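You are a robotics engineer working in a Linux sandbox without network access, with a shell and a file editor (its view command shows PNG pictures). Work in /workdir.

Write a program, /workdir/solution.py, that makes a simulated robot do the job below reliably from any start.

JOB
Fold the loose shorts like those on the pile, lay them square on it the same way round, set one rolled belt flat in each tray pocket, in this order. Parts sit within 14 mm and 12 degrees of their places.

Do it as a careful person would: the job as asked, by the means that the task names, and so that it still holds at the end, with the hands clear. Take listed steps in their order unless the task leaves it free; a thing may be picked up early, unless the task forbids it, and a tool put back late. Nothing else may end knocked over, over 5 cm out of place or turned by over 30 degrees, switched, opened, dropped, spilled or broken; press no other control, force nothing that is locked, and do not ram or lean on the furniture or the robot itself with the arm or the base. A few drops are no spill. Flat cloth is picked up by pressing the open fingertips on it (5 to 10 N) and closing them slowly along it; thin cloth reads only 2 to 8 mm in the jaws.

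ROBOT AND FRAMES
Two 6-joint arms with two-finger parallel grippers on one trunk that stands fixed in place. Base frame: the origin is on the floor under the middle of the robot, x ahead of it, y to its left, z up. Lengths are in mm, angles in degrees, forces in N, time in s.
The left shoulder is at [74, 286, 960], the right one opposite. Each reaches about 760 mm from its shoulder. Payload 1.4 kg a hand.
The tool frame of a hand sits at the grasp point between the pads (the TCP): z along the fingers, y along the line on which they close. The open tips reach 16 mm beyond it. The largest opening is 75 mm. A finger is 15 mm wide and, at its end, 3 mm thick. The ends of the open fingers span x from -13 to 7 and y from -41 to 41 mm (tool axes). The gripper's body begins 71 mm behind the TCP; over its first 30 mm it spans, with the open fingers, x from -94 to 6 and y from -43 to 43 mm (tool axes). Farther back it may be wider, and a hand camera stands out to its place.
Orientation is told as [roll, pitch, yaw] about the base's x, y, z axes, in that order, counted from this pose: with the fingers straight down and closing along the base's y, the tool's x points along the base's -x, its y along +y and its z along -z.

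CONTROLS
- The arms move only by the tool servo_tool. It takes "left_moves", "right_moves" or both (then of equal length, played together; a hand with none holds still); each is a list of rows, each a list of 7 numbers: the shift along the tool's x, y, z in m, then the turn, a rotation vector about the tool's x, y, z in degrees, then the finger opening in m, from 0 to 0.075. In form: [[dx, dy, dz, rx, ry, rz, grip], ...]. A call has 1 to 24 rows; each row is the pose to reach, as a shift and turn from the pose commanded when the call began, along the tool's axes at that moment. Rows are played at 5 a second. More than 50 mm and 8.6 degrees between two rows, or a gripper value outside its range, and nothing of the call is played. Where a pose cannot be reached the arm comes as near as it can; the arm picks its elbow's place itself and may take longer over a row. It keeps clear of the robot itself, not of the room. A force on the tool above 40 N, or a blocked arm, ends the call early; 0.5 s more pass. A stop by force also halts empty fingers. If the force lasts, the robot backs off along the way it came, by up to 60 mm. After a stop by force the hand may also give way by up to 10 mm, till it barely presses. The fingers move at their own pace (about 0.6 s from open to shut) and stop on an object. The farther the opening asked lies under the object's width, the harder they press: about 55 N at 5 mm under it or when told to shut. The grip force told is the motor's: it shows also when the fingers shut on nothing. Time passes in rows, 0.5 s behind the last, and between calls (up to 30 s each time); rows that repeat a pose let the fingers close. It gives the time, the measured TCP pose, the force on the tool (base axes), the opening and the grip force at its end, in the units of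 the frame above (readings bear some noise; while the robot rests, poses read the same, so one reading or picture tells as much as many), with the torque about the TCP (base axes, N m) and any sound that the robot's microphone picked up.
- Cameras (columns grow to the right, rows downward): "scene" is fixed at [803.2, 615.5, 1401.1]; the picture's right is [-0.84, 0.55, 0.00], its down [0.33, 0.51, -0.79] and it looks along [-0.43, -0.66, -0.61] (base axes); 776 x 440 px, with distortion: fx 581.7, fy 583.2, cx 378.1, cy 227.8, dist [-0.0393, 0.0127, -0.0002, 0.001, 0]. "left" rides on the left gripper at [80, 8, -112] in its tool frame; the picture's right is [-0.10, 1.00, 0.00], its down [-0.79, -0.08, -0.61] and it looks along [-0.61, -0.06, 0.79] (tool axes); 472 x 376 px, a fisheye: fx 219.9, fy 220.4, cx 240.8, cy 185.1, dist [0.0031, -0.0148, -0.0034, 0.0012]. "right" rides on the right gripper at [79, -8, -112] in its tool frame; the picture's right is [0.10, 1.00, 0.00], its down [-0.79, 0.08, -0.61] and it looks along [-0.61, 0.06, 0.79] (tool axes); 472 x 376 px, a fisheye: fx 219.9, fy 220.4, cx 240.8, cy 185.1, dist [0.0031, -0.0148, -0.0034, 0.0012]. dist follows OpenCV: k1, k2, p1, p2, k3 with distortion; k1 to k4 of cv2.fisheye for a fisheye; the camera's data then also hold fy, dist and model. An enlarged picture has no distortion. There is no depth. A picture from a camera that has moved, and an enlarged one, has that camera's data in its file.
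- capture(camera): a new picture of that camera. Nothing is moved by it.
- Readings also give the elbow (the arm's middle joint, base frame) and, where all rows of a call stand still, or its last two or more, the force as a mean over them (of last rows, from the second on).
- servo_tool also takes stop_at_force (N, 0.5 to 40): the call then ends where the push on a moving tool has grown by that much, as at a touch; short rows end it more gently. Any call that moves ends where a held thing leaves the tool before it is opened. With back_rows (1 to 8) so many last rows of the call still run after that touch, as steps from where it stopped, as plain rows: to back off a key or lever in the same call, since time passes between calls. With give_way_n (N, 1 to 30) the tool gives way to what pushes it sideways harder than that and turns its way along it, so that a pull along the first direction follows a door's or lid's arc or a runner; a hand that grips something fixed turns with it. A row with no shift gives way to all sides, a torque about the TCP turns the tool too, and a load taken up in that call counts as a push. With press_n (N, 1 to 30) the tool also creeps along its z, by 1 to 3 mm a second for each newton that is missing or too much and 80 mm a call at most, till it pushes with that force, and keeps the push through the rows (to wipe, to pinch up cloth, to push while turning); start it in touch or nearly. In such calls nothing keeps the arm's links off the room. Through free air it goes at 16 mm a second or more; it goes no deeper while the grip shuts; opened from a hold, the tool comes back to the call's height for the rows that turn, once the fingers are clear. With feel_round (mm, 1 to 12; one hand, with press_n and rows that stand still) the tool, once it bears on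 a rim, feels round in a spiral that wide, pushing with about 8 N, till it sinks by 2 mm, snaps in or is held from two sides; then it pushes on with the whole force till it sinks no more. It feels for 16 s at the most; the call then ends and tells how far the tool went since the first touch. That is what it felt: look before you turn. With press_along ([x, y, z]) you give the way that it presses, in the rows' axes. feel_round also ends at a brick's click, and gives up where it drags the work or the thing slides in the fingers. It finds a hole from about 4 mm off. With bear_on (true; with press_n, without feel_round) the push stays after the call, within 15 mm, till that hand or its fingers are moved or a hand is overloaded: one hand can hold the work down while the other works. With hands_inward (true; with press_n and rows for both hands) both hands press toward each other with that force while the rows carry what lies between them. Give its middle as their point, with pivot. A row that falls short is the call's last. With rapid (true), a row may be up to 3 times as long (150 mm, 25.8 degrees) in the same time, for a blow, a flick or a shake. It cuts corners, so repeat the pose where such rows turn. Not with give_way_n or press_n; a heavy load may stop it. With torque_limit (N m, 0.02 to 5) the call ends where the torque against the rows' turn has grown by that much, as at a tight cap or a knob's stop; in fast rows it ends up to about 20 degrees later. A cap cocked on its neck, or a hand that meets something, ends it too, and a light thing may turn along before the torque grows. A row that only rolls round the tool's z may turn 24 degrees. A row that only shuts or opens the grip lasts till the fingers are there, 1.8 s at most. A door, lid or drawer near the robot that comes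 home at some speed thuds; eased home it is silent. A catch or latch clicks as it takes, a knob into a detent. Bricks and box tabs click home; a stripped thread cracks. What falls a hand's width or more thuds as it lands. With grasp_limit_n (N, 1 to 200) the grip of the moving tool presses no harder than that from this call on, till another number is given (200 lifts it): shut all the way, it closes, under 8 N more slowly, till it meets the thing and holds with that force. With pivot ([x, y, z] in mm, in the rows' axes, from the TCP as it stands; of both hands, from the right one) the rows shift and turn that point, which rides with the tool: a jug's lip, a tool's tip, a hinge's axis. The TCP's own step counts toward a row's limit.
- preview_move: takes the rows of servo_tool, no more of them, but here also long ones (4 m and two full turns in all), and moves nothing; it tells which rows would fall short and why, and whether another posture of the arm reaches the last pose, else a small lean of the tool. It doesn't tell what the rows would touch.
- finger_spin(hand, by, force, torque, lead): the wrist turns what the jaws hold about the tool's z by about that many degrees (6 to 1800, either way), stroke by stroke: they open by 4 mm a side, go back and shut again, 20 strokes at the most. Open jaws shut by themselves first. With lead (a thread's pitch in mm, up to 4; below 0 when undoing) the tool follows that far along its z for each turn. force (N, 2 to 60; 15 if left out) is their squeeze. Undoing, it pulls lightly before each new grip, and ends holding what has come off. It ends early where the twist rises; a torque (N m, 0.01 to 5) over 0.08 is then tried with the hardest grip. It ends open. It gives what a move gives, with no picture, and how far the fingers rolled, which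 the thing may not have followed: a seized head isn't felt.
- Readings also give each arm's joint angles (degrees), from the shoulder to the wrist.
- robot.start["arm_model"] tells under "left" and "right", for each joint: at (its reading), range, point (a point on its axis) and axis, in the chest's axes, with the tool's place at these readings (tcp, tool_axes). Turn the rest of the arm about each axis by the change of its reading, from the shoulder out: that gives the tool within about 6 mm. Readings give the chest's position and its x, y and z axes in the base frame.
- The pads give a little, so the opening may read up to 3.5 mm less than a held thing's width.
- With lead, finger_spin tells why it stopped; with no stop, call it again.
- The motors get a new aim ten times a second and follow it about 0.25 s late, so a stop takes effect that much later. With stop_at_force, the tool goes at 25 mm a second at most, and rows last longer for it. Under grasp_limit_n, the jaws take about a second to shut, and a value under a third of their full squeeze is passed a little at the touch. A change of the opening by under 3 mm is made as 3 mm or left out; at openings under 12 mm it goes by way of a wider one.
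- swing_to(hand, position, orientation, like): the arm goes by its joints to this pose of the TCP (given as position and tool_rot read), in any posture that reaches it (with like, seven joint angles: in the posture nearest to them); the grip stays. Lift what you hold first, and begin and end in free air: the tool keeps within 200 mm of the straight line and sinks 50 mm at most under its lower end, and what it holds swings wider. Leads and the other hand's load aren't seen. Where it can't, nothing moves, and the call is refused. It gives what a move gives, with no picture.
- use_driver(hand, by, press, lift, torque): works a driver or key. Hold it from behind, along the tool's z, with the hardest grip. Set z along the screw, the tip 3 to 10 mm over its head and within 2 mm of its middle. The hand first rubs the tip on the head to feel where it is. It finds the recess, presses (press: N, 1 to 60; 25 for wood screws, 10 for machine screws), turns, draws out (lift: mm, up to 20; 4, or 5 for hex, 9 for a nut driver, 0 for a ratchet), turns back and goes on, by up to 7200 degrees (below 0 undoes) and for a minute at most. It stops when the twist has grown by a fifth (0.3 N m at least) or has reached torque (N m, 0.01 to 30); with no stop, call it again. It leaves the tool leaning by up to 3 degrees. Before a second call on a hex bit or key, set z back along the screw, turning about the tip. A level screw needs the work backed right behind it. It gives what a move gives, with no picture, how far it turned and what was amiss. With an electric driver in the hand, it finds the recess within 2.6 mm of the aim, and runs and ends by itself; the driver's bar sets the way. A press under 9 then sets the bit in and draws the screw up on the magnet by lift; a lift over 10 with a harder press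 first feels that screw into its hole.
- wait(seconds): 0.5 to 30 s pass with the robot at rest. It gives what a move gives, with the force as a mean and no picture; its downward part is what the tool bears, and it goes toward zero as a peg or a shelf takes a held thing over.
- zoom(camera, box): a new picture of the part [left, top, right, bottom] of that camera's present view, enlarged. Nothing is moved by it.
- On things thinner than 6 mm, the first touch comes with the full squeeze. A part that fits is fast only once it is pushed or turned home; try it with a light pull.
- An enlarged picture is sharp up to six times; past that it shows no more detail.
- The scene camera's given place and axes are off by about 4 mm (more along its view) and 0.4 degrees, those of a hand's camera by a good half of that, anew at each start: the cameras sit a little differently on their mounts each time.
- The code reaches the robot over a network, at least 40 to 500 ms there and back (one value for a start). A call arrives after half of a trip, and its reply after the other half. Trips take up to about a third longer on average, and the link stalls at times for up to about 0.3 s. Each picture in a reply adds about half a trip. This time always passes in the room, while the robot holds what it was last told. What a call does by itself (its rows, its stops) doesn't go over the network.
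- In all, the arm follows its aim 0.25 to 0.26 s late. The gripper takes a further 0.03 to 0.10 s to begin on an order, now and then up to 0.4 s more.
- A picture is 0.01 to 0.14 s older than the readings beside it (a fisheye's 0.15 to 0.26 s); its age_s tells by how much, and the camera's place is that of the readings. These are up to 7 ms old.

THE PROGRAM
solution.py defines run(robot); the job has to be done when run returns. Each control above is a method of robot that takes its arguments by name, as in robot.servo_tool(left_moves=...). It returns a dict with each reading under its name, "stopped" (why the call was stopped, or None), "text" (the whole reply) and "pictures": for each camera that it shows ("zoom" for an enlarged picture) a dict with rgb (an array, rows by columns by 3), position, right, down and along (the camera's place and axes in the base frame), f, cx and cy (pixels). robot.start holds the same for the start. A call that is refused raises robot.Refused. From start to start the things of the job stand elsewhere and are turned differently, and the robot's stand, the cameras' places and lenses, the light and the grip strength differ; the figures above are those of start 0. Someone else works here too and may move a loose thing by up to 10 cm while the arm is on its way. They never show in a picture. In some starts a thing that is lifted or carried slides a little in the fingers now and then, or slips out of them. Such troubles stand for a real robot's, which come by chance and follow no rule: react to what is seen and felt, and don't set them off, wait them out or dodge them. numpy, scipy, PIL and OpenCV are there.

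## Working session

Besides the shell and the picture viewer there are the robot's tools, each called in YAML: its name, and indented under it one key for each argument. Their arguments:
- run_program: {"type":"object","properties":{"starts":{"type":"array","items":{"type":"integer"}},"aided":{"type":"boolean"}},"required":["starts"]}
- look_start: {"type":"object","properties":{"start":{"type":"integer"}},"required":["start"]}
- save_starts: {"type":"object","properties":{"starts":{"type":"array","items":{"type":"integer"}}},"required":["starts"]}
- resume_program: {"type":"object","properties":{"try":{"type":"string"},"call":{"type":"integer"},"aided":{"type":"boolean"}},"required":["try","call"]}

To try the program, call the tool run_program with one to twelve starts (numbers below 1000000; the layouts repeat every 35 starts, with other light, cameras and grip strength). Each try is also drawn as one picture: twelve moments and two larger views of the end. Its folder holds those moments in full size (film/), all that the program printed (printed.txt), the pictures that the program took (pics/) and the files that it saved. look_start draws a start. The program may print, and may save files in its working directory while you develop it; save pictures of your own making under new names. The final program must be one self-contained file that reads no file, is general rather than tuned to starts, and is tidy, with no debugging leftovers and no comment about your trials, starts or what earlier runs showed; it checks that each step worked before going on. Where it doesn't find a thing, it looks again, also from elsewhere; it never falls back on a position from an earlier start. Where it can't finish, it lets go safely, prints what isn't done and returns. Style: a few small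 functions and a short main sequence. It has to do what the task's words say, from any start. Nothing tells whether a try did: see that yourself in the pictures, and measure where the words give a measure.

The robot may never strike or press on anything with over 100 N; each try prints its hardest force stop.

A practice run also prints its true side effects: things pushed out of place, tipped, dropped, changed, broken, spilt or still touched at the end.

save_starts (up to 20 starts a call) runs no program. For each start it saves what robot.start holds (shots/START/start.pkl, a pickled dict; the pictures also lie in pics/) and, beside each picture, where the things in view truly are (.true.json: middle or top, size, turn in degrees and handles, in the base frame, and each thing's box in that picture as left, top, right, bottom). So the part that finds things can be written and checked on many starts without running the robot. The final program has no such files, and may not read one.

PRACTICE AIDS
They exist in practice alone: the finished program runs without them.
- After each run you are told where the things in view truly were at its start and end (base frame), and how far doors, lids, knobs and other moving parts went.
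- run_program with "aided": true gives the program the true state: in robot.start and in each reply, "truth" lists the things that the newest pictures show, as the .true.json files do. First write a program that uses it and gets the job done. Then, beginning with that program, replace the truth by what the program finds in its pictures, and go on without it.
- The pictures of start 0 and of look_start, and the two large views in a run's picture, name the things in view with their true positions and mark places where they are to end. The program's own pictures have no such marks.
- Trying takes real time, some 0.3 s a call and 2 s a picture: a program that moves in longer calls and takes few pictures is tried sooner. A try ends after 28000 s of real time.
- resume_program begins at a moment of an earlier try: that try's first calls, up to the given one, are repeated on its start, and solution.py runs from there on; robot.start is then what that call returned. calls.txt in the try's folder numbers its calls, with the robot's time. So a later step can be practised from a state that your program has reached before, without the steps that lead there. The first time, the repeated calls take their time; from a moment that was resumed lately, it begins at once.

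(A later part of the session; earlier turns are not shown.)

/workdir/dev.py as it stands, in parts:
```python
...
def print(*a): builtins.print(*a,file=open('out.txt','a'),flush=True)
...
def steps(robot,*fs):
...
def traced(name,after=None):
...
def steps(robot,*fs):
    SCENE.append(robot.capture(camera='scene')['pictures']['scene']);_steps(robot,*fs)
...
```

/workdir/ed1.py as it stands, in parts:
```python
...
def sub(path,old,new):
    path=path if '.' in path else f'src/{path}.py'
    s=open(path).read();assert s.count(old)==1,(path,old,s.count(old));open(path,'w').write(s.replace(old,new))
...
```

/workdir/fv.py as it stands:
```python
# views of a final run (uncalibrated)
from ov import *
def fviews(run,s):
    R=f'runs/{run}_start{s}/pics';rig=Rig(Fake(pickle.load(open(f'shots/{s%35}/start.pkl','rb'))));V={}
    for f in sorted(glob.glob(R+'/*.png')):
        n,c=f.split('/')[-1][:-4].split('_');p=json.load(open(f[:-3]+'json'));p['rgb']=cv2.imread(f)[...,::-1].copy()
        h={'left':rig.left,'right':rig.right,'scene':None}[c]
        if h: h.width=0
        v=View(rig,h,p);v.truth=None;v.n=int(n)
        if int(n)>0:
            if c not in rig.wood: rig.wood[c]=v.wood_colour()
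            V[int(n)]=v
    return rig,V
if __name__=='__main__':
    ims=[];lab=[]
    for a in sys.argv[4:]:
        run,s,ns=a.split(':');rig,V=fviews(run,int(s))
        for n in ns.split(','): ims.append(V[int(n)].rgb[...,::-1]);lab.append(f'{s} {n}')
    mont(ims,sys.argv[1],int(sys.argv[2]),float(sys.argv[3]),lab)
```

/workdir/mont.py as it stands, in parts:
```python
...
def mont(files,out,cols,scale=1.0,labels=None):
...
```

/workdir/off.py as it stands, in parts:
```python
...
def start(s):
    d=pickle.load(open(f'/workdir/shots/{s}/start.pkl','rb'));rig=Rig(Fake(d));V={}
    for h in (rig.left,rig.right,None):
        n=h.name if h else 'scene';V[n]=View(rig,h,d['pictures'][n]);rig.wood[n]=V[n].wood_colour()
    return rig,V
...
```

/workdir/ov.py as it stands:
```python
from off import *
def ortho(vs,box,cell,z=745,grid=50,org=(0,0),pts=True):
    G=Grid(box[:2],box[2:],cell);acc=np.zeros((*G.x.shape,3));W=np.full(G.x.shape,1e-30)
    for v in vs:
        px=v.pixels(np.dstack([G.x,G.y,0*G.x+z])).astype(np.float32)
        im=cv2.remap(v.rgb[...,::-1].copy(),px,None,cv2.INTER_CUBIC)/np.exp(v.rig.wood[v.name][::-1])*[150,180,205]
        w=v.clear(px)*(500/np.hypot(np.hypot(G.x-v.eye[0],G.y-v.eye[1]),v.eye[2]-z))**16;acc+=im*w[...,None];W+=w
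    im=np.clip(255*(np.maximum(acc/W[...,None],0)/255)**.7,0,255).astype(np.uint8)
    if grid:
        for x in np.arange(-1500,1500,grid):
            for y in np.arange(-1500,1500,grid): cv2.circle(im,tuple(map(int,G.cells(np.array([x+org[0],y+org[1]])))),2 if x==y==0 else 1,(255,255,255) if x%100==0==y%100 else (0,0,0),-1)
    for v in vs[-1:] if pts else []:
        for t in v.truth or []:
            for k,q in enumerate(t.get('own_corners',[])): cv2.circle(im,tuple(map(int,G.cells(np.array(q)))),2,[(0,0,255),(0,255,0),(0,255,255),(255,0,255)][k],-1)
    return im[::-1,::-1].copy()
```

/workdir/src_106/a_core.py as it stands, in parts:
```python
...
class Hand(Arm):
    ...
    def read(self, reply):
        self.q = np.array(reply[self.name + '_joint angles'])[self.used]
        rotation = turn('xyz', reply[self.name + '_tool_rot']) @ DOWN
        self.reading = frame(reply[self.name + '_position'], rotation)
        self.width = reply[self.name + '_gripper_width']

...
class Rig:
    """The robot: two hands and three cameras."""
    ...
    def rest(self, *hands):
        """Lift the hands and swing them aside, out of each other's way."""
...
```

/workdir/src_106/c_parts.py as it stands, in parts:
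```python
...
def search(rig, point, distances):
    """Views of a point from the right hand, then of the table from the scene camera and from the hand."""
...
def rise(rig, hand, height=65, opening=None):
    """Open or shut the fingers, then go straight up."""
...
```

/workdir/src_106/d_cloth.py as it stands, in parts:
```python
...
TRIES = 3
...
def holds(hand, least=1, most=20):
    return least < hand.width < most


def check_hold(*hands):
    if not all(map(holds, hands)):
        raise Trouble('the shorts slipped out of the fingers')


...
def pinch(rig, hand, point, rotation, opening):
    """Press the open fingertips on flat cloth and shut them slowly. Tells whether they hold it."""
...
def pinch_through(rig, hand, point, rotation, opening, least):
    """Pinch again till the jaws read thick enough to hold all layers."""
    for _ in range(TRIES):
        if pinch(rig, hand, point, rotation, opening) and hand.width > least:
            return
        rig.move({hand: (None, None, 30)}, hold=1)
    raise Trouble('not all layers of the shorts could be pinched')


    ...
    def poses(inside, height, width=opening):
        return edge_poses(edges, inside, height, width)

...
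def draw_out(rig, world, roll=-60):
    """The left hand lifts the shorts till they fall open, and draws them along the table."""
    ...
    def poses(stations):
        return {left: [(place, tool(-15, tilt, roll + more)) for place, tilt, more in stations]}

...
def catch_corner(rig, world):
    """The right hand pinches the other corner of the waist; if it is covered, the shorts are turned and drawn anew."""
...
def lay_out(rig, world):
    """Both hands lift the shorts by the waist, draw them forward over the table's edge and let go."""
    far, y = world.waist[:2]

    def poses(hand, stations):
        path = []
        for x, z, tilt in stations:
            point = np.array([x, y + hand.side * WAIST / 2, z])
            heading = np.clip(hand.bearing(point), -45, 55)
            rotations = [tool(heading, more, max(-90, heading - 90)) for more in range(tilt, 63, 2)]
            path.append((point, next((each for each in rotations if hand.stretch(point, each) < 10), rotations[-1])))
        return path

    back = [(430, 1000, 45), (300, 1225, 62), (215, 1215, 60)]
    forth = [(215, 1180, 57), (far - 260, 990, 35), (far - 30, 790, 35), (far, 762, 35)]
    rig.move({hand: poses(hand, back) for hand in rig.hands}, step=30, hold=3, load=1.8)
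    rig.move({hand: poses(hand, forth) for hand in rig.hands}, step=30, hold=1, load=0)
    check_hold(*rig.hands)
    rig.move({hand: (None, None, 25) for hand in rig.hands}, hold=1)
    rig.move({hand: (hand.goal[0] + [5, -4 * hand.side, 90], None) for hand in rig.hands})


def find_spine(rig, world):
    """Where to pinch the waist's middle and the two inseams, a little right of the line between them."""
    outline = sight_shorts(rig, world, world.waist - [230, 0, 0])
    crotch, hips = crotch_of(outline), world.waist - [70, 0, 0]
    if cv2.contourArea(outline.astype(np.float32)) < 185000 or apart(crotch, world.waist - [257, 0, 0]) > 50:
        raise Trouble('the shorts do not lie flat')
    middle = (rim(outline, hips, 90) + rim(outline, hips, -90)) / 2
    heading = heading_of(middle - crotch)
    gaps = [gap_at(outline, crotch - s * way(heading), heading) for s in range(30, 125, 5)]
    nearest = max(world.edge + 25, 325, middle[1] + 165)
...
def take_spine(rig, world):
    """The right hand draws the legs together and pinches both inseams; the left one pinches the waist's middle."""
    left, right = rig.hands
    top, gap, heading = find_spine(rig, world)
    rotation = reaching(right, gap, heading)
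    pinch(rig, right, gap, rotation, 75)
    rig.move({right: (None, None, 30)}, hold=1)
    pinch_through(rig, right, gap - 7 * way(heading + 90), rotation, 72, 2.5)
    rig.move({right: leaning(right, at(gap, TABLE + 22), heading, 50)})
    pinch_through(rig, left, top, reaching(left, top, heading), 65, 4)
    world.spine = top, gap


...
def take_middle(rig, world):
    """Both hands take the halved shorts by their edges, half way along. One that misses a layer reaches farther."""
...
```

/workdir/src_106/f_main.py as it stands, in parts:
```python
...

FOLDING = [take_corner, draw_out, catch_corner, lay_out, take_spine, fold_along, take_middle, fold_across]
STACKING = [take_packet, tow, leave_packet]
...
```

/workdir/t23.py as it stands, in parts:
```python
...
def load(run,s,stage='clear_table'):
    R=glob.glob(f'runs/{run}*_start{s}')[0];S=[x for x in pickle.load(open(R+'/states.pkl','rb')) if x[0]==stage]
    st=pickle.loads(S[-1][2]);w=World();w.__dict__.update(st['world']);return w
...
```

View /workdir/v/b.png

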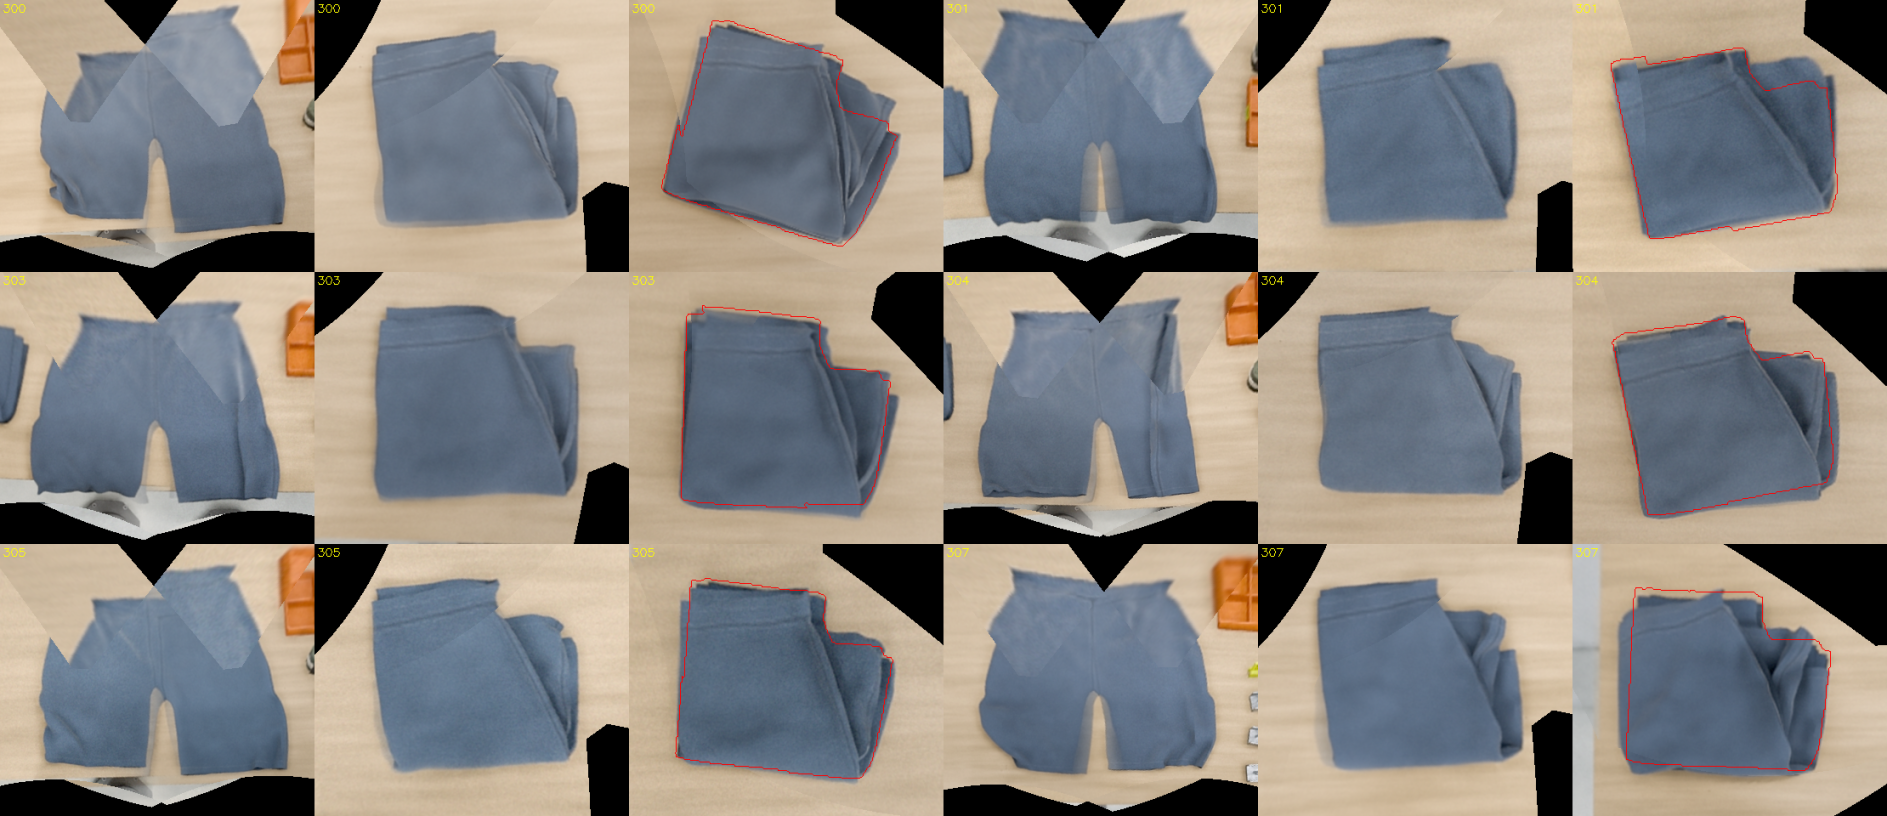

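View /workdir/v/a.png

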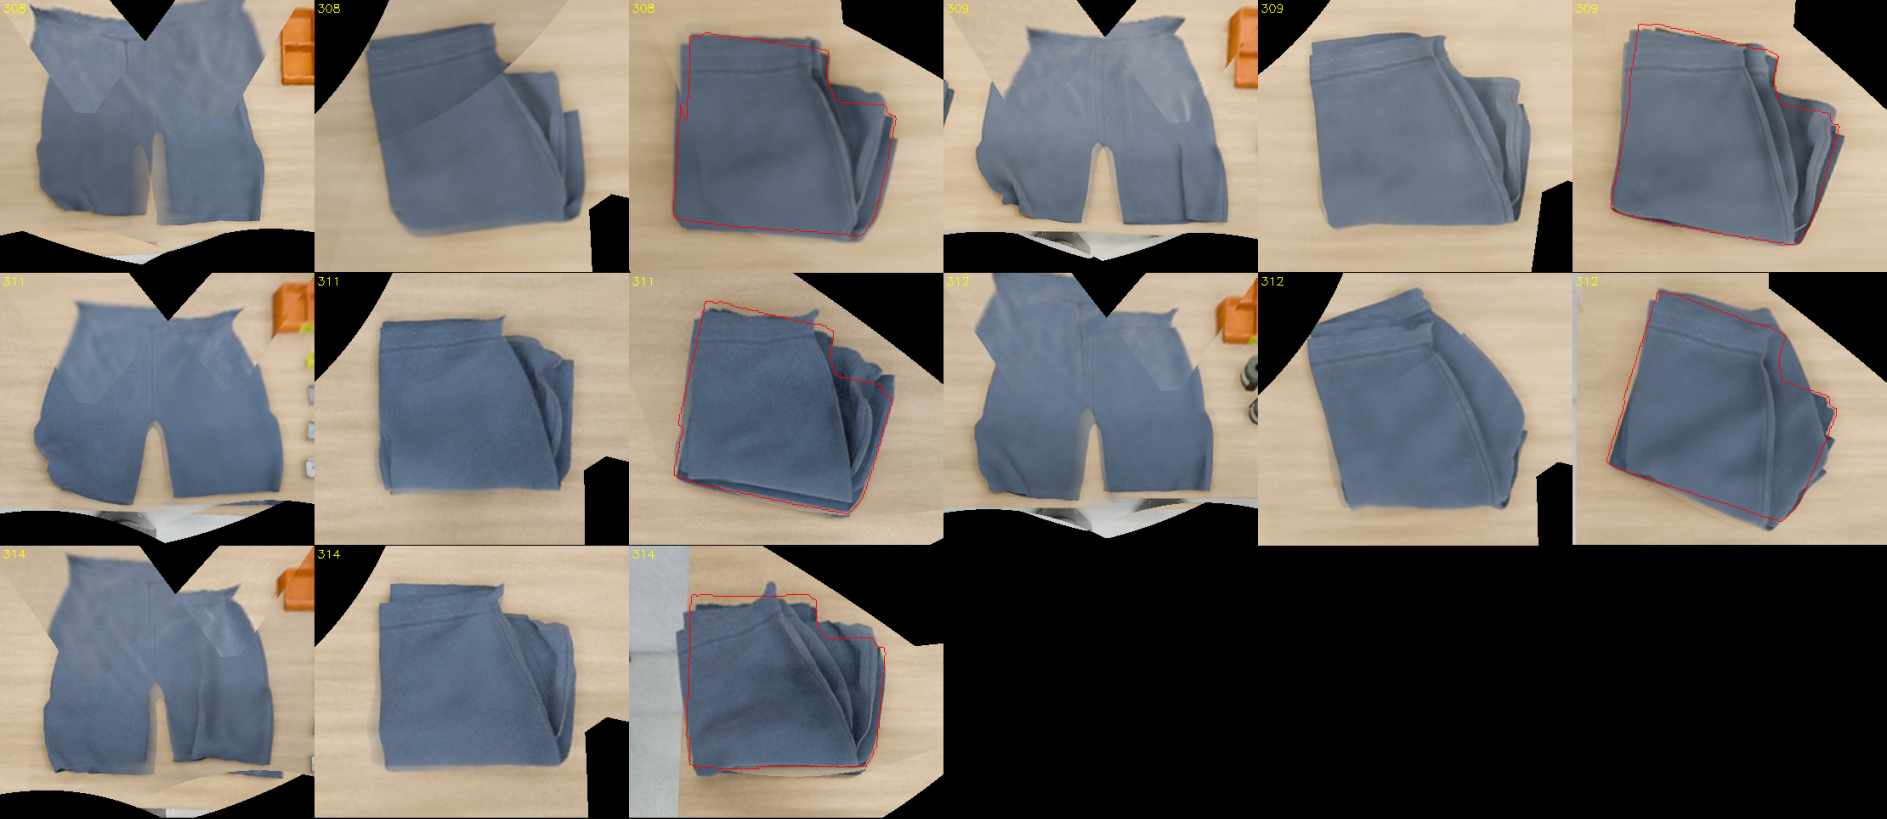

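View /workdir/runs/106_start297/film.png

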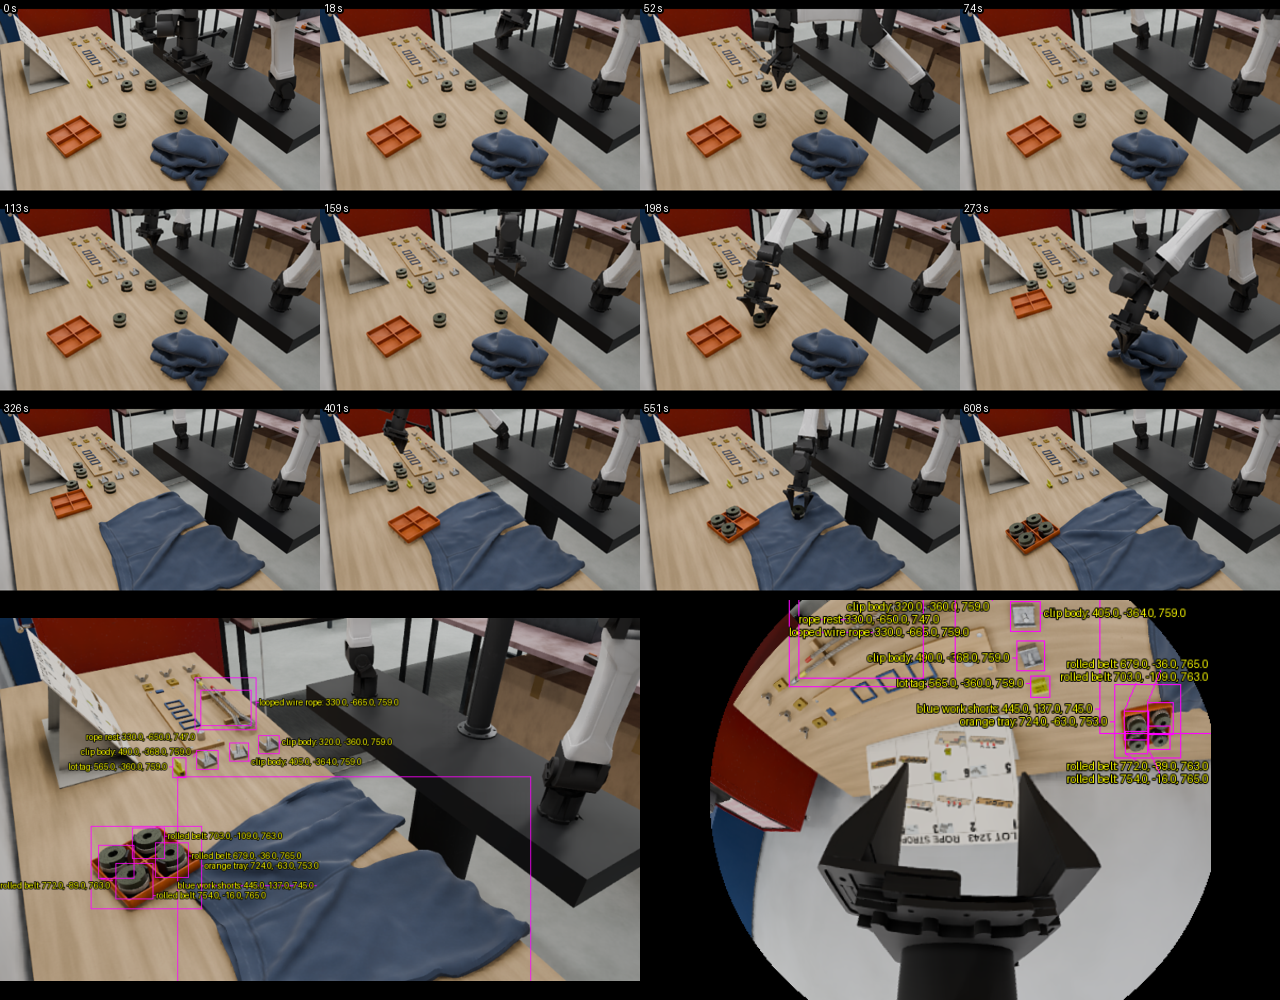

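```bash
cd /workdir && awk '$2>290 && $2<335' runs/106_start297/calls.txt | cut -c1-200 | tr '\n' ';'; echo; grep -v "servo_tool$\|wait$\|capture$\|swing_to$" runs/106_start312/calls.txt | head; python3 - <<'E'
from fv import *
rig,V=fviews('106',312);L=[v for v in V.values() if v.name=='left'];R=[v for v in V.values() if v.name=='right']
pairs=[(a,b) for a in L for b in R if 2<=b.n-a.n<=3]
print([(a.n,b.n) for a,b in pairs],[v.n for v in L][-8:])
ims=[ortho(pairs[-1],(150,790,-200,540),1.6,746,0,pts=False)];lab=['312 half']
for s in (311,307,314):
    rig,V=fviews('106',s);L=[v for v in V.values() if v.name=='left'];R=[v for v in V.values() if v.name=='right']
    pairs=[(a,b) for a in L for b in R if 2<=b.n-a.n<=3]
    print(s,[(a.n,b.n) for a,b in pairs],[v.n for v in L][-8:])
    ims.append(ortho(pairs[-1],(150,790,-200,540),1.6,746,0,pts=False));lab.append(str(s))
mont(ims,'v/a.png',4,1,lab)
E
cat x11.py; cat mk.py
```

```text
227 290.1 s servo_tool;228 291.6 s servo_tool;229 292.6 s servo_tool;230 294.1 s servo_tool;231 296.1 s servo_tool;232 303.6 s servo_tool;233 305.1 s servo_tool;234 310.9 s servo_tool;235 312.3 s servo_tool;236 318.1 s servo_tool;237 318.9 s servo_tool;238 320.1 s servo_tool;239 321.5 s servo_tool;240 322.9 s swing_to;241 324.3 s swing_to;242 325.4 s wait;243 325.6 s capture;244 327.8 s servo_tool;245 328.9 s wait;246 329.1 s capture;247 331.6 s servo_tool;248 332.8 s wait;249 332.9 s capture;250 334.3 s servo_tool;
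[(281, 283), (334, 336)] [290, 334, 361, 367, 372, 377, 419, 424]
311 [(282, 284), (332, 334)] [292, 332, 358, 363, 368, 373, 415, 420]
307 [(319, 321), (373, 375)] [329, 373, 399, 404, 409, 414, 458, 463]
314 [(287, 289), (340, 342)] [296, 340, 366, 371, 376, 381, 424, 430]
for n in 'lie_of find_spine raised_belts set_aside share_below find_loose_corner'.split(): traced(n)
for n in 'pinch scoop'.split(): traced(n,widths)
REF={}
def shorts_truth(*vs):
    for v in vs:
        for t in v.truth or []:
            if 'own_corners' in t: return t
_move=Rig.move
def move(s,targets,**k):
    r=_move(s,targets,**k);import sys
    if sys._getframe(1).f_code.co_name=='scoop' and (k.get('hold') and k.get('rows')):
        print('     sc',k.get('rows'),*[f"{h.name[0]} e={h.pose()[0]-h.goal[0]} F={np.array(NOW['r'][h.name+'_wrist_force'])} T={h.trim[2]:.1f}" for h in targets])
    return r
Rig.move=move
_turn=sight_turn
def sight_turn(view,pile,shape,held,expected):
    a=_turn(view,pile,shape,held,expected);t=shorts_truth(view)
    if t and 'P' in REF:
        P=np.array(t['own_corners']+[t['neck']])@[1,1j,0];Q=REF['P'];r=((P-P.mean())*(Q-Q.mean()).conj()).sum()
        print('turn expected %.1f seen %.1f rigid %.1f'%(expected,a,np.degrees(np.angle(r))),held)
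    else: print('turn expected %.1f seen %.1f'%(expected,a))
    return a
_folded=outline_below
def outline_below(rig,world,middle,z):
    o=_folded(rig,world,middle,z);T=[t for e in LOG[-2:] for t in e['truth'] or []];s=[t for t in T if 'own_corners' in t]
    if s and z<760: REF['P']=np.array(s[0]['own_corners']+[s[0]['neck']])@[1,1j,0]
    return o
_leave=leave_packet
def leave_packet(rig,world):
    try: _leave(rig,world)
    except Trouble as e: print('TROUBLE',e)
    try: scene(rig,world.pile,480)
    except Exception: pass
    T=[t for e in LOG[:-4:-1] for t in e['truth'] or []];s=[t for t in T if 'own_corners' in t];p=[t for t in T if t['name'].startswith('folded') and t['centre'][2]>758]
    if s and p:
        s,p=s[0],p[0];R=turn('z',p['yaw']+90);f=lambda k:((np.array(s[k])-p['centre'])@R).round().astype(int).tolist()
        print('RESULT centre',f('centre'),'corners',f('corners'),'own',f('own_corners'),'neck',f('neck'),s['top_z'],s['lies_open'],p['centre'],p['yaw'])
def run(robot): steps(robot,survey,find_cloth,clear_table,*FOLDING,take_packet,tow,leave_packet,fill_tray)
#!/usr/bin/env python3
# mk.py exp.py [runs stage [from]]
import sys,glob,pickle,zlib,base64
st={};fr=None
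if len(sys.argv)>2:
    for name in sys.argv[2].split(','):
        R=[r for r in glob.glob(f'runs/{name}*') if r.endswith(name) or '_' not in name][0];calls=[l.split() for l in open(R+'/calls.txt')];fr=sys.argv[3]
        S=[s for s in pickle.load(open(R+'/states.pkl','rb')) if s[0]==fr][-1];st[S[1]]=base64.b64encode(zlib.compress(S[2])).decode()
        print(R,'call',max([int(l[0]) for l in calls if float(l[1])<=S[1]+0.05]),'t',S[1])
    if len(sys.argv)>4: fr=sys.argv[4]
src='\n\n'.join(open(f).read() for f in sorted(glob.glob('src/[a-z]_*.py')))
open('solution.py','w').write(src if sys.argv[1]=='final' else src+open('dev.py').read()+f'STATE={st!r}\nFROM={fr!r}\n'+open(sys.argv[1]).read())
```

View /workdir/v/a.png

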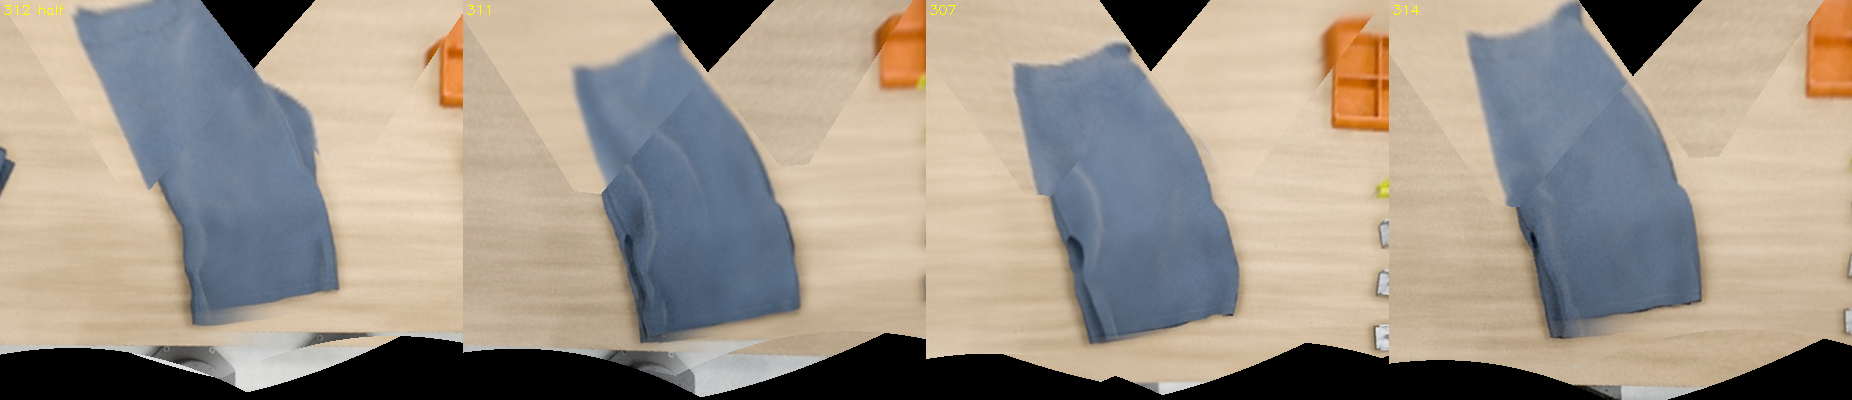

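```bash
cd /workdir && python3 - <<'E'
import glob,re
for f in sorted(glob.glob('runs/*_start*/out.txt')):
    if int(f[5:8])<78: continue
    t=open(f).read()
    m=re.search(r'== take_spine.*?(== take_middle.*?\n(.*?\n){0,3}|\Z)',t,re.S)
    if not m: continue
    w=re.findall(r'pinch \( (\w)\w+ .*?\n\s+w (\S+) (\S+)',m.group(0))
    R=re.search(r'RESULT centre (\[.*?\])',t)
    print(f[5:-8],' '.join(f"{h}{a if h=='l' else b}" for h,a,b in w),'|',w[-1][2] if w else '',R and R.group(1),re.findall(r'!!.{60}',m.group(0))[:1])
E
sed -n '/== take_spine/,/== take_middle/p' runs/099_start151/out.txt | cut -c1-150; cat dev.py | head -80
```

```text
078_start0 r2.1 r5.0 l7.8 | 4.8 [103, -81, 13] []
078_start13 r0.0 r3.8 l4.6 | 3.8 [-19, 14, 19] []
078_start30 r1.3 r4.2 l4.8 | 4.2 [96, -110, 4] []
078_start5 r0.5 r3.9 l5.2 | 3.9 None []
078_start9 r0.0 r3.8 l7.5 | 3.8 [1, 20, 20] ['!! 349.9 servo_tool stopped in row 6 (right hand): the held th']
085_start0 r0.2 r4.4 l4.8 | 4.2 [-14, 12, 19] []
085_start14 r2.3 r4.2 l4.8 | 4.2 [-5, 36, 21] []
085_start18 r2.4 r4.3 l5.0 | 4.3 [-9, 8, 19] []
085_start2 r2.3 r4.2 l5.1 | 4.2 [-11, 2, 19] []
085_start4 r3.4 r4.0 l65.1 l65.1 l65.1 | 4.0 None ['!! 387.6 servo_tool None ["right hand out of reach, approached']
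085_start5 r2.1 r3.6 l6.8 | 3.6 [-11, 16, 19] []
086_start12 r1.9 r3.8 l5.0 | 3.8 [-11, 25, 20] []
086_start27 r2.2 r3.5 l5.8 | 3.5 [-15, 8, 22] []
086_start31 r0.0 r3.7 l6.4 | 3.5 [-21, 20, 19] []
086_start39 r74.9 r71.8 r71.5 r72.5 | 72.5 None ['!! 437.1 servo_tool None ["right hand out of reach, approached']
086_start40 r1.7 r4.0 l4.8 | 4.0 [-18, 17, 19] []
086_start49 r0.6 r3.4 l7.3 | 3.4 [16, 24, 24] []
088_start36 r2.5 r4.3 l4.9 | 4.3 None []
088_start38 r0.0 r3.8 l4.9 | 3.5 None []
088_start41 r74.8 r72.1 r72.4 r72.1 | 72.1 None ['!! 389.7 servo_tool stopped in row 7 (right hand): the arm was']
088_start56 r0.0 r5.3 l7.0 | 5.3 [-6, 16, 20] []
088_start69 r0.0 r4.0 l7.8 | 4.0 [1, 23, 21] []
088_start74 r2.2 r3.2 l4.9 | 3.2 [-15, 4, 19] []
092_start109 r1.9 r3.6 l6.3 | 3.6 None []
092_start42  |  None []
092_start43 r1.9 r4.2 l5.0 | 4.2 [-9, 23, 19] []
092_start45 r2.0 r4.3 l5.1 | 4.3 [-4, 25, 20] []
092_start46 r1.9 r3.5 l8.4 | 3.5 [-7, 32, 19] []
092_start50 r0.0 r3.4 l6.1 | 3.4 [-5, 23, 19] []
093_start144 r0.0 r3.7 l7.1 | 3.7 [-22, 12, 19] ['!! 418.1 servo_tool stopped in row 20 (right hand): the arm wa']
093_start51 r2.0 r3.6 l5.9 | 3.6 [-7, 16, 21] []
093_start52 r0.0 r7.6 l7.4 | 4.7 [-18, 17, 19] []
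093_start54 r2.0 r3.8 l5.1 | 3.8 [2, 35, 19] []
093_start55 r1.9 r3.7 l8.2 | 3.7 [12, 18, 19] []
093_start57 r2.0 r3.6 l5.3 | 3.6 [0, 27, 20] []
093_start58 r2.4 r4.4 l8.6 | 4.4 [5, 19, 18] []
093_start59 r0.0 r3.4 l8.4 | 3.4 [-19, 25, 19] []
093_start60 r0.0 r8.1 l5.1 | 8.2 [-11, 22, 19] []
093_start61 r0.7 r4.7 l4.9 | 4.7 [-22, 13, 18] []
093_start63 r1.9 r4.2 l4.9 | 4.2 [-19, 9, 20] []
093_start77 r1.9 r4.2 l4.9 | 4.2 [-15, 27, 19] []
094_start64 r0.0 r4.2 l7.6 l4.6 l5.1 l1.8 r36.0 r36.0 r35.7 l3.3 r3.4 | 3.4 None ["!! 773.5 servo_tool None ['right hand out of reach, approached"]
094_start67 r2.9 r4.2 l6.5 | 4.2 None []
094_start68 l4.2 l2.2 r5.0 r0.0 r4.2 l4.8 | 4.2 [-21, 2, 19] ['!! 577.7 servo_tool stopped in row 5 (left hand): the held thi']
094_start71 r1.9 r5.3 l8.9 | 5.0 None []
094_start72 r0.4 r4.0 l7.6 | 4.0 [-11, -4, 19] ['!! 455.1 servo_tool stopped in row 4 (right hand): the held th']
094_start76 r2.1 r4.4 l7.2 | 4.4 None []
094_start78 l5.8 r0.0 r0.0 r36.4 l2.0 r4.4 l2.7 r36.0 r36.4 r36.0 | 36.0 None ["!! 481.8 servo_tool None ['right hand out of reach, approached"]
094_start89 r3.0 r4.2 l4.9 | 4.2 None []
094_start90 r0.0 r3.7 l7.5 | 3.7 None []
094_start95 r2.6 r3.7 l7.5 l2.9 l3.8 l3.8 r3.2 l3.5 r36.2 r36.0 r35.7 | 35.7 None ['!! 777.7 servo_tool stopped in row 5 (left hand): the held thi']
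095_start100 r1.8 r5.5 l5.0 | 5.4 [-16, 29, 20] []
095_start101 r2.5 r4.3 l5.0 | 4.3 [-21, 30, 20] []
095_start104 r2.2 r4.2 l7.4 | 4.2 [-24, 25, 21] []
095_start110 r1.8 r4.2 l6.6 | 4.2 [-41, 24, 19] []
095_start130 r1.7 r4.3 l7.6 | 4.3 [-21, 17, 20] []
095_start79 r2.5 r4.0 l7.2 | 4.0 [-27, 36, 19] []
095_start82 r2.2 r4.2 l8.2 | 4.2 [-18, 23, 20] []
095_start83 r0.0 r4.2 l6.3 | 4.2 [-18, 2, 20] []
095_start84 r0.0 r3.4 l4.9 | 3.4 [-3, 54, 21] []
095_start88 r3.4 r6.5 l5.1 | 6.2 [-22, 14, 19] []
095_start91 r0.0 r3.6 l7.7 | 3.6 [-10, 36, 19] []
095_start97 r1.8 r4.0 l6.8 | 4.0 [-21, 20, 19] []
096_start105 r2.2 r4.2 l5.0 | 4.2 [-14, 20, 20] []
096_start106 r1.8 r3.6 l6.5 | 3.6 [-17, 18, 20] []
096_start108 r2.2 r3.6 l4.7 | 3.6 [-13, 22, 20] []
096_start111 r0.0 r4.2 l7.5 | 4.2 [-20, 16, 20] []
096_start119 r2.2 r4.2 l4.9 | 4.0 [-9, 35, 20] []
096_start126 r2.0 r3.7 l4.8 | 3.7 [-10, 26, 19] []
096_start135 r2.1 r4.2 l7.4 | 4.2 [-16, 36, 20] []
096_start145 r0.0 r3.1 l8.6 | 3.1 [-19, 26, 20] []
096_start146 r3.5 r4.1 l6.8 | 4.1 [-16, 17, 20] []
096_start154 r3.1 r7.5 l6.8 | 7.1 [-7, 5, 20] []
096_start165 r0.0 r4.0 l4.8 | 4.0 [-19, 10, 20] []
096_start179 r0.0 r3.9 l4.8 | 3.9 [-27, 17, 20] []
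099_start151 r2.3 r4.1 l7.9 | 4.1 [-9, 34, 19] []
099_start152 r0.0 r4.6 l5.2 | 4.6 [-5, 28, 19] []
099_start153 r0.0 r3.7 l7.6 | 3.7 [-6, 33, 20] ['!! 460.9 servo_tool stopped in row 4 (right hand): the held th']
099_start156 r1.8 r4.0 l4.7 | 4.0 [-2, 36, 20] []
099_start160 r0.0 r3.8 l5.0 | 3.6 [-8, 41, 19] ['!! 494.2 servo_tool stopped in row 6 (left hand): the held thi']
099_start162 r0.0 r3.6 l5.0 | 3.6 [-1, 26, 19] []
099_start163 r2.4 r3.8 l5.5 | 3.8 [-16, 41, 20] []
099_start164 r1.9 r3.7 l5.5 | 3.7 [-14, 33, 19] []
099_start167 r2.0 r3.8 l8.4 | 3.8 [-1, 41, 20] []
099_start168 r0.0 r3.5 l5.3 | 3.5 [-10, 20, 20] []
099_start189 r2.2 r4.9 l5.0 | 4.9 [8, 13, 23] ['!! 568.1 servo_tool stopped in row 9 (left hand): the force on']
== take_spine t 430.3 real 904
449 find_spine ( ) -> ([692.3 114.3 740. ] [330. 116. 740.] 1.1)
472 pinch ( right [330. 116. 740.] R 75) -> True
      w 0.0 2.3
497 pinch ( right [330.1 109.  740. ] R 72) -> True
      w 0.0 4.1
522 pinch ( left [692.3 114.3 740. ] R 65) -> True
      w 7.9 4.1
== fold_along t 522.1 real 1233
== take_middle t 537.9 real 1318


# ======== development wrapper
import pickle,time,traceback
np.set_printoptions(precision=1,suppress=True,linewidth=200)
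import builtins
def print(*a): builtins.print(*a,file=open('out.txt','a'),flush=True)
LOG=[];STATES=[];NOW={'t':0};T0=time.time()
_call,_look=Rig.call,Rig.look
def call(s,control,**a):
    r=_call(s,control,**a);NOW['t']=r.get('time_s',NOW['t']);NOW['r']=r
    ex=[l[:170] for l in r['text'].split('\n') if l and not l.startswith(('left_','right_','chest','time_s','left joints','right joints','truth','stops so far','hardest','stopped in'))] if control in('servo_tool','swing_to') else []
    if ex or r.get('stopped'): print('   !!',NOW['t'],control,r.get('stopped'),ex)
    return r
def look(s,hand=None,box=None):
    v=View(s,hand,s.call('zoom',camera=hand.name if hand else 'scene',box=box)['pictures']['zoom']) if box else _look(s,hand);r=NOW['r'];pic=dict(r['pictures']['zoom' if box else v.name])
    import sys;f=sys._getframe(1);tag=f.f_code.co_name+'<'+f.f_back.f_code.co_name
    e=dict(pic=pic,cam=v.name,q=v.q,opening=v.opening,truth=r.get('truth'),t=NOW['t'],tag=tag,cal=(s.left.errors,s.right.errors,s.mounts,s.wood),pose={h.name:h.pose() for h in s.hands})
    pic['rgb']=cv2.imencode('.png',pic['rgb'])[1]
    LOG.append(e);open('log.pkl','ab').write(pickle.dumps(e));v.truth=r.get('truth');v.index=len(LOG)-1
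    return v
Rig.call,Rig.look=call,look
def say(rig,tag,*hs):
    for h in hs or rig.hands:
        p,R=h.pose();print(f"{tag} t={NOW['t']} {h.name[0]} p={p} e={p-h.goal[0]} re={twist(R@h.goal[1].T)} w={h.width} q={h.q.astype(int)}")
def mark(rig,world,name):
    st=dict(hands=[h.__dict__ for h in rig.hands],mounts=rig.mounts,wood=rig.wood,scores=rig.scores,world=world.__dict__)
    STATES.append((name,NOW['t'],pickle.dumps(st)));pickle.dump(STATES,open('states.pkl','wb'));print('==',name,'t',NOW['t'],'real',int(time.time()-T0))
def restore(robot):
    import zlib,base64
    st=pickle.loads(zlib.decompress(base64.b64decode(STATE[min(STATE,key=lambda t:abs(t-robot.start['time_s']))])));rig=Rig.__new__(Rig);rig.robot=robot;rig.mounts=st['mounts'];rig.wood=st['wood'];rig.scores=st['scores']
    rig.left,rig.right=rig.hands=tuple(Hand.__new__(Hand) for _ in 'lr')
    for h,d in zip(rig.hands,st['hands']): h.__dict__=d
    world=World();world.__dict__.update(st['world']);return rig,world
def steps(robot,*fs):
    rig,world=restore(robot) if STATE else (Rig(robot),World())
    names=[f.__name__ for f in fs]
    try:
        for f in fs[names.index(FROM) if FROM in names else 0:]:
            mark(rig,world,f.__name__);f(rig,world)
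        mark(rig,world,'end')
    except Exception: print(traceback.format_exc()[-1500:]);builtins.print(traceback.format_exc()[-150:])
    rig.look()
def traced(name,after=None):
    f=globals()[name]
    def g(*a,**k):
        r=f(*a,**k)
        short=lambda x: x.name if isinstance(x,Hand) else '' if isinstance(x,(Rig,World,View)) else 'R' if getattr(x,'shape',0)==(3,3) else '..' if getattr(x,'size',0)>24 else '('+' '.join(map(short,x))+')' if isinstance(x,(tuple,list)) else '{'+' '.join(short(k)+':'+short(v) for k,v in x.items())+'}' if isinstance(x,dict) else f'{x:.1f}' if isinstance(x,float) else str(x)
        print(f"{NOW['t']:.0f} {name}",short(a),'->',short(r))
        if after: after(*a)
        return r
    globals()[name]=g
def scene(rig,p,size):
    "enlarged scene picture round a point"
    v=View(rig,None,SCENE[0]);c=v.pixels(np.array(p,float));r=size/2*v.focus[0]/np.linalg.norm(v.eye-p);H,W=v.rgb.shape[:2]
    return rig.look(None,[int(max(0,c[0]-r*1.3)),int(max(0,c[1]-r*.8)),int(min(W,c[0]+r*1.3)),int(min(H,c[1]+r*.8))])
SCENE=[]
_steps=steps
def steps(robot,*fs):
    SCENE.append(robot.capture(camera='scene')['pictures']['scene']);_steps(robot,*fs)
def cloth_truth(*vs):
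    for v in vs:
        for t in v.truth or []:
            if 'own_corners' in t: return np.array(t['own_corners'])
def widths(rig,*a): print('      w',rig.left.width,rig.right.width)
```

```bash
cd /workdir && cat > ed17.py <<'E'
exec(open('ed1.py').read())
sub('d_cloth','''    """Both hands lift the shorts by the waist, draw them forward over the table's edge and let go."""''','''    """Both hands lift the shorts by the waist and draw them forward over the table's edge."""''')
sub('d_cloth','''    rig.move({hand: poses(hand, forth) for hand in rig.hands}, step=30, hold=1, load=0)
    check_hold(*rig.hands)
    rig.move({hand: (None, None, 25) for hand in rig.hands}, hold=1)
''','''    rig.move({hand: poses(hand, forth) for hand in rig.hands}, step=30, hold=1, load=0)


def spread(rig, world):
    """Spread the shorts out and let go. If the second corner slips out of the fingers, it is caught anew."""
    for _ in range(TRIES):
        rig.rest(rig.right)
        draw_out(rig, world)
        catch_corner(rig, world)
        lay_out(rig, world)
        if holds(rig.right) or not holds(rig.left):
            break
        rise(rig, rig.right, 120, opening=25)
    rig.move({hand: (None, None, 25) for hand in rig.hands}, hold=1)
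''')
sub('d_cloth','''    for _ in range(TRIES):
        rig.rest(rig.right)
        draw_out(rig, world)
''','''    for _ in range(TRIES):
        draw_out(rig, world)
''')
sub('d_cloth','''        rise(rig, rig.right, 120, opening=25)
''','''        rise(rig, rig.right, 120, opening=25)
        rig.rest(rig.right)
''')
sub('d_cloth','''    for _ in range(TRIES):
        if pinch(rig, hand, point, rotation, opening) and hand.width > least:''','''    for share in (1, 1, 1, 0.85):
        if pinch(rig, hand, point, rotation, opening) and hand.width > share * least:''')
sub('d_cloth','''rotation, 72, 2.5)''','''rotation, 72, 3.05)''')
sub('f_main','take_corner, draw_out, catch_corner, lay_out, take_spine','take_corner, spread, take_spine')
E
python3 ed17.py && cat > x19.py <<'E'
for n in 'find_spine find_loose_corner'.split(): traced(n)
for n in 'pinch lay_out draw_out'.split(): traced(n,widths)
_move=Rig.move;SL={'n':0}
def move(s,targets,**k):
    import sys;f=sys._getframe(1)
    if f.f_code.co_name=='lay_out' and k.get('load')==0 and not SL['n']:
        SL['n']=1;late=int(abs(s.robot.start['right_position'][0]))%2
        print('SLIP late',late)
        if late:
            r=_move(s,targets,**k);_move(s,{s.right:(None,None,20)},hold=1);_move(s,{s.right:(s.right.goal[0]+[30,0,30],None)});_move(s,{s.right:(None,None,0)},hold=2);return r
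        _move(s,{s.right:(None,None,20)},hold=2);_move(s,{s.right:(None,None,0)},hold=2)
    return _move(s,targets,**k)
Rig.move=move
def see(rig,world): find_spine(rig,world)
def run(robot): steps(robot,survey,find_cloth,clear_table,take_corner,spread,see)
E
./mk.py x19.py; python3 - <<'E'
import pickle
for s in (17,12,13,8,3,23): print(s,int(abs(pickle.load(open(f'/workdir/shots/{s}/start.pkl','rb'))['right_position'][0]))%2)
E
sed -n '/^def spread/,/^def find_spine/p' src/d_cloth.py
```

```text
17 0
12 1
13 0
8 1
3 1
23 0
def spread(rig, world):
    """Spread the shorts out and let go. If the second corner slips out of the fingers, it is caught anew."""
    for _ in range(TRIES):
        draw_out(rig, world)
        catch_corner(rig, world)
        lay_out(rig, world)
        if holds(rig.right) or not holds(rig.left):
            break
        rise(rig, rig.right, 120, opening=25)
        rig.rest(rig.right)
    rig.move({hand: (None, None, 25) for hand in rig.hands}, hold=1)
    rig.move({hand: (hand.goal[0] + [5, -4 * hand.side, 90], None) for hand in rig.hands})


def find_spine(rig, world):
```

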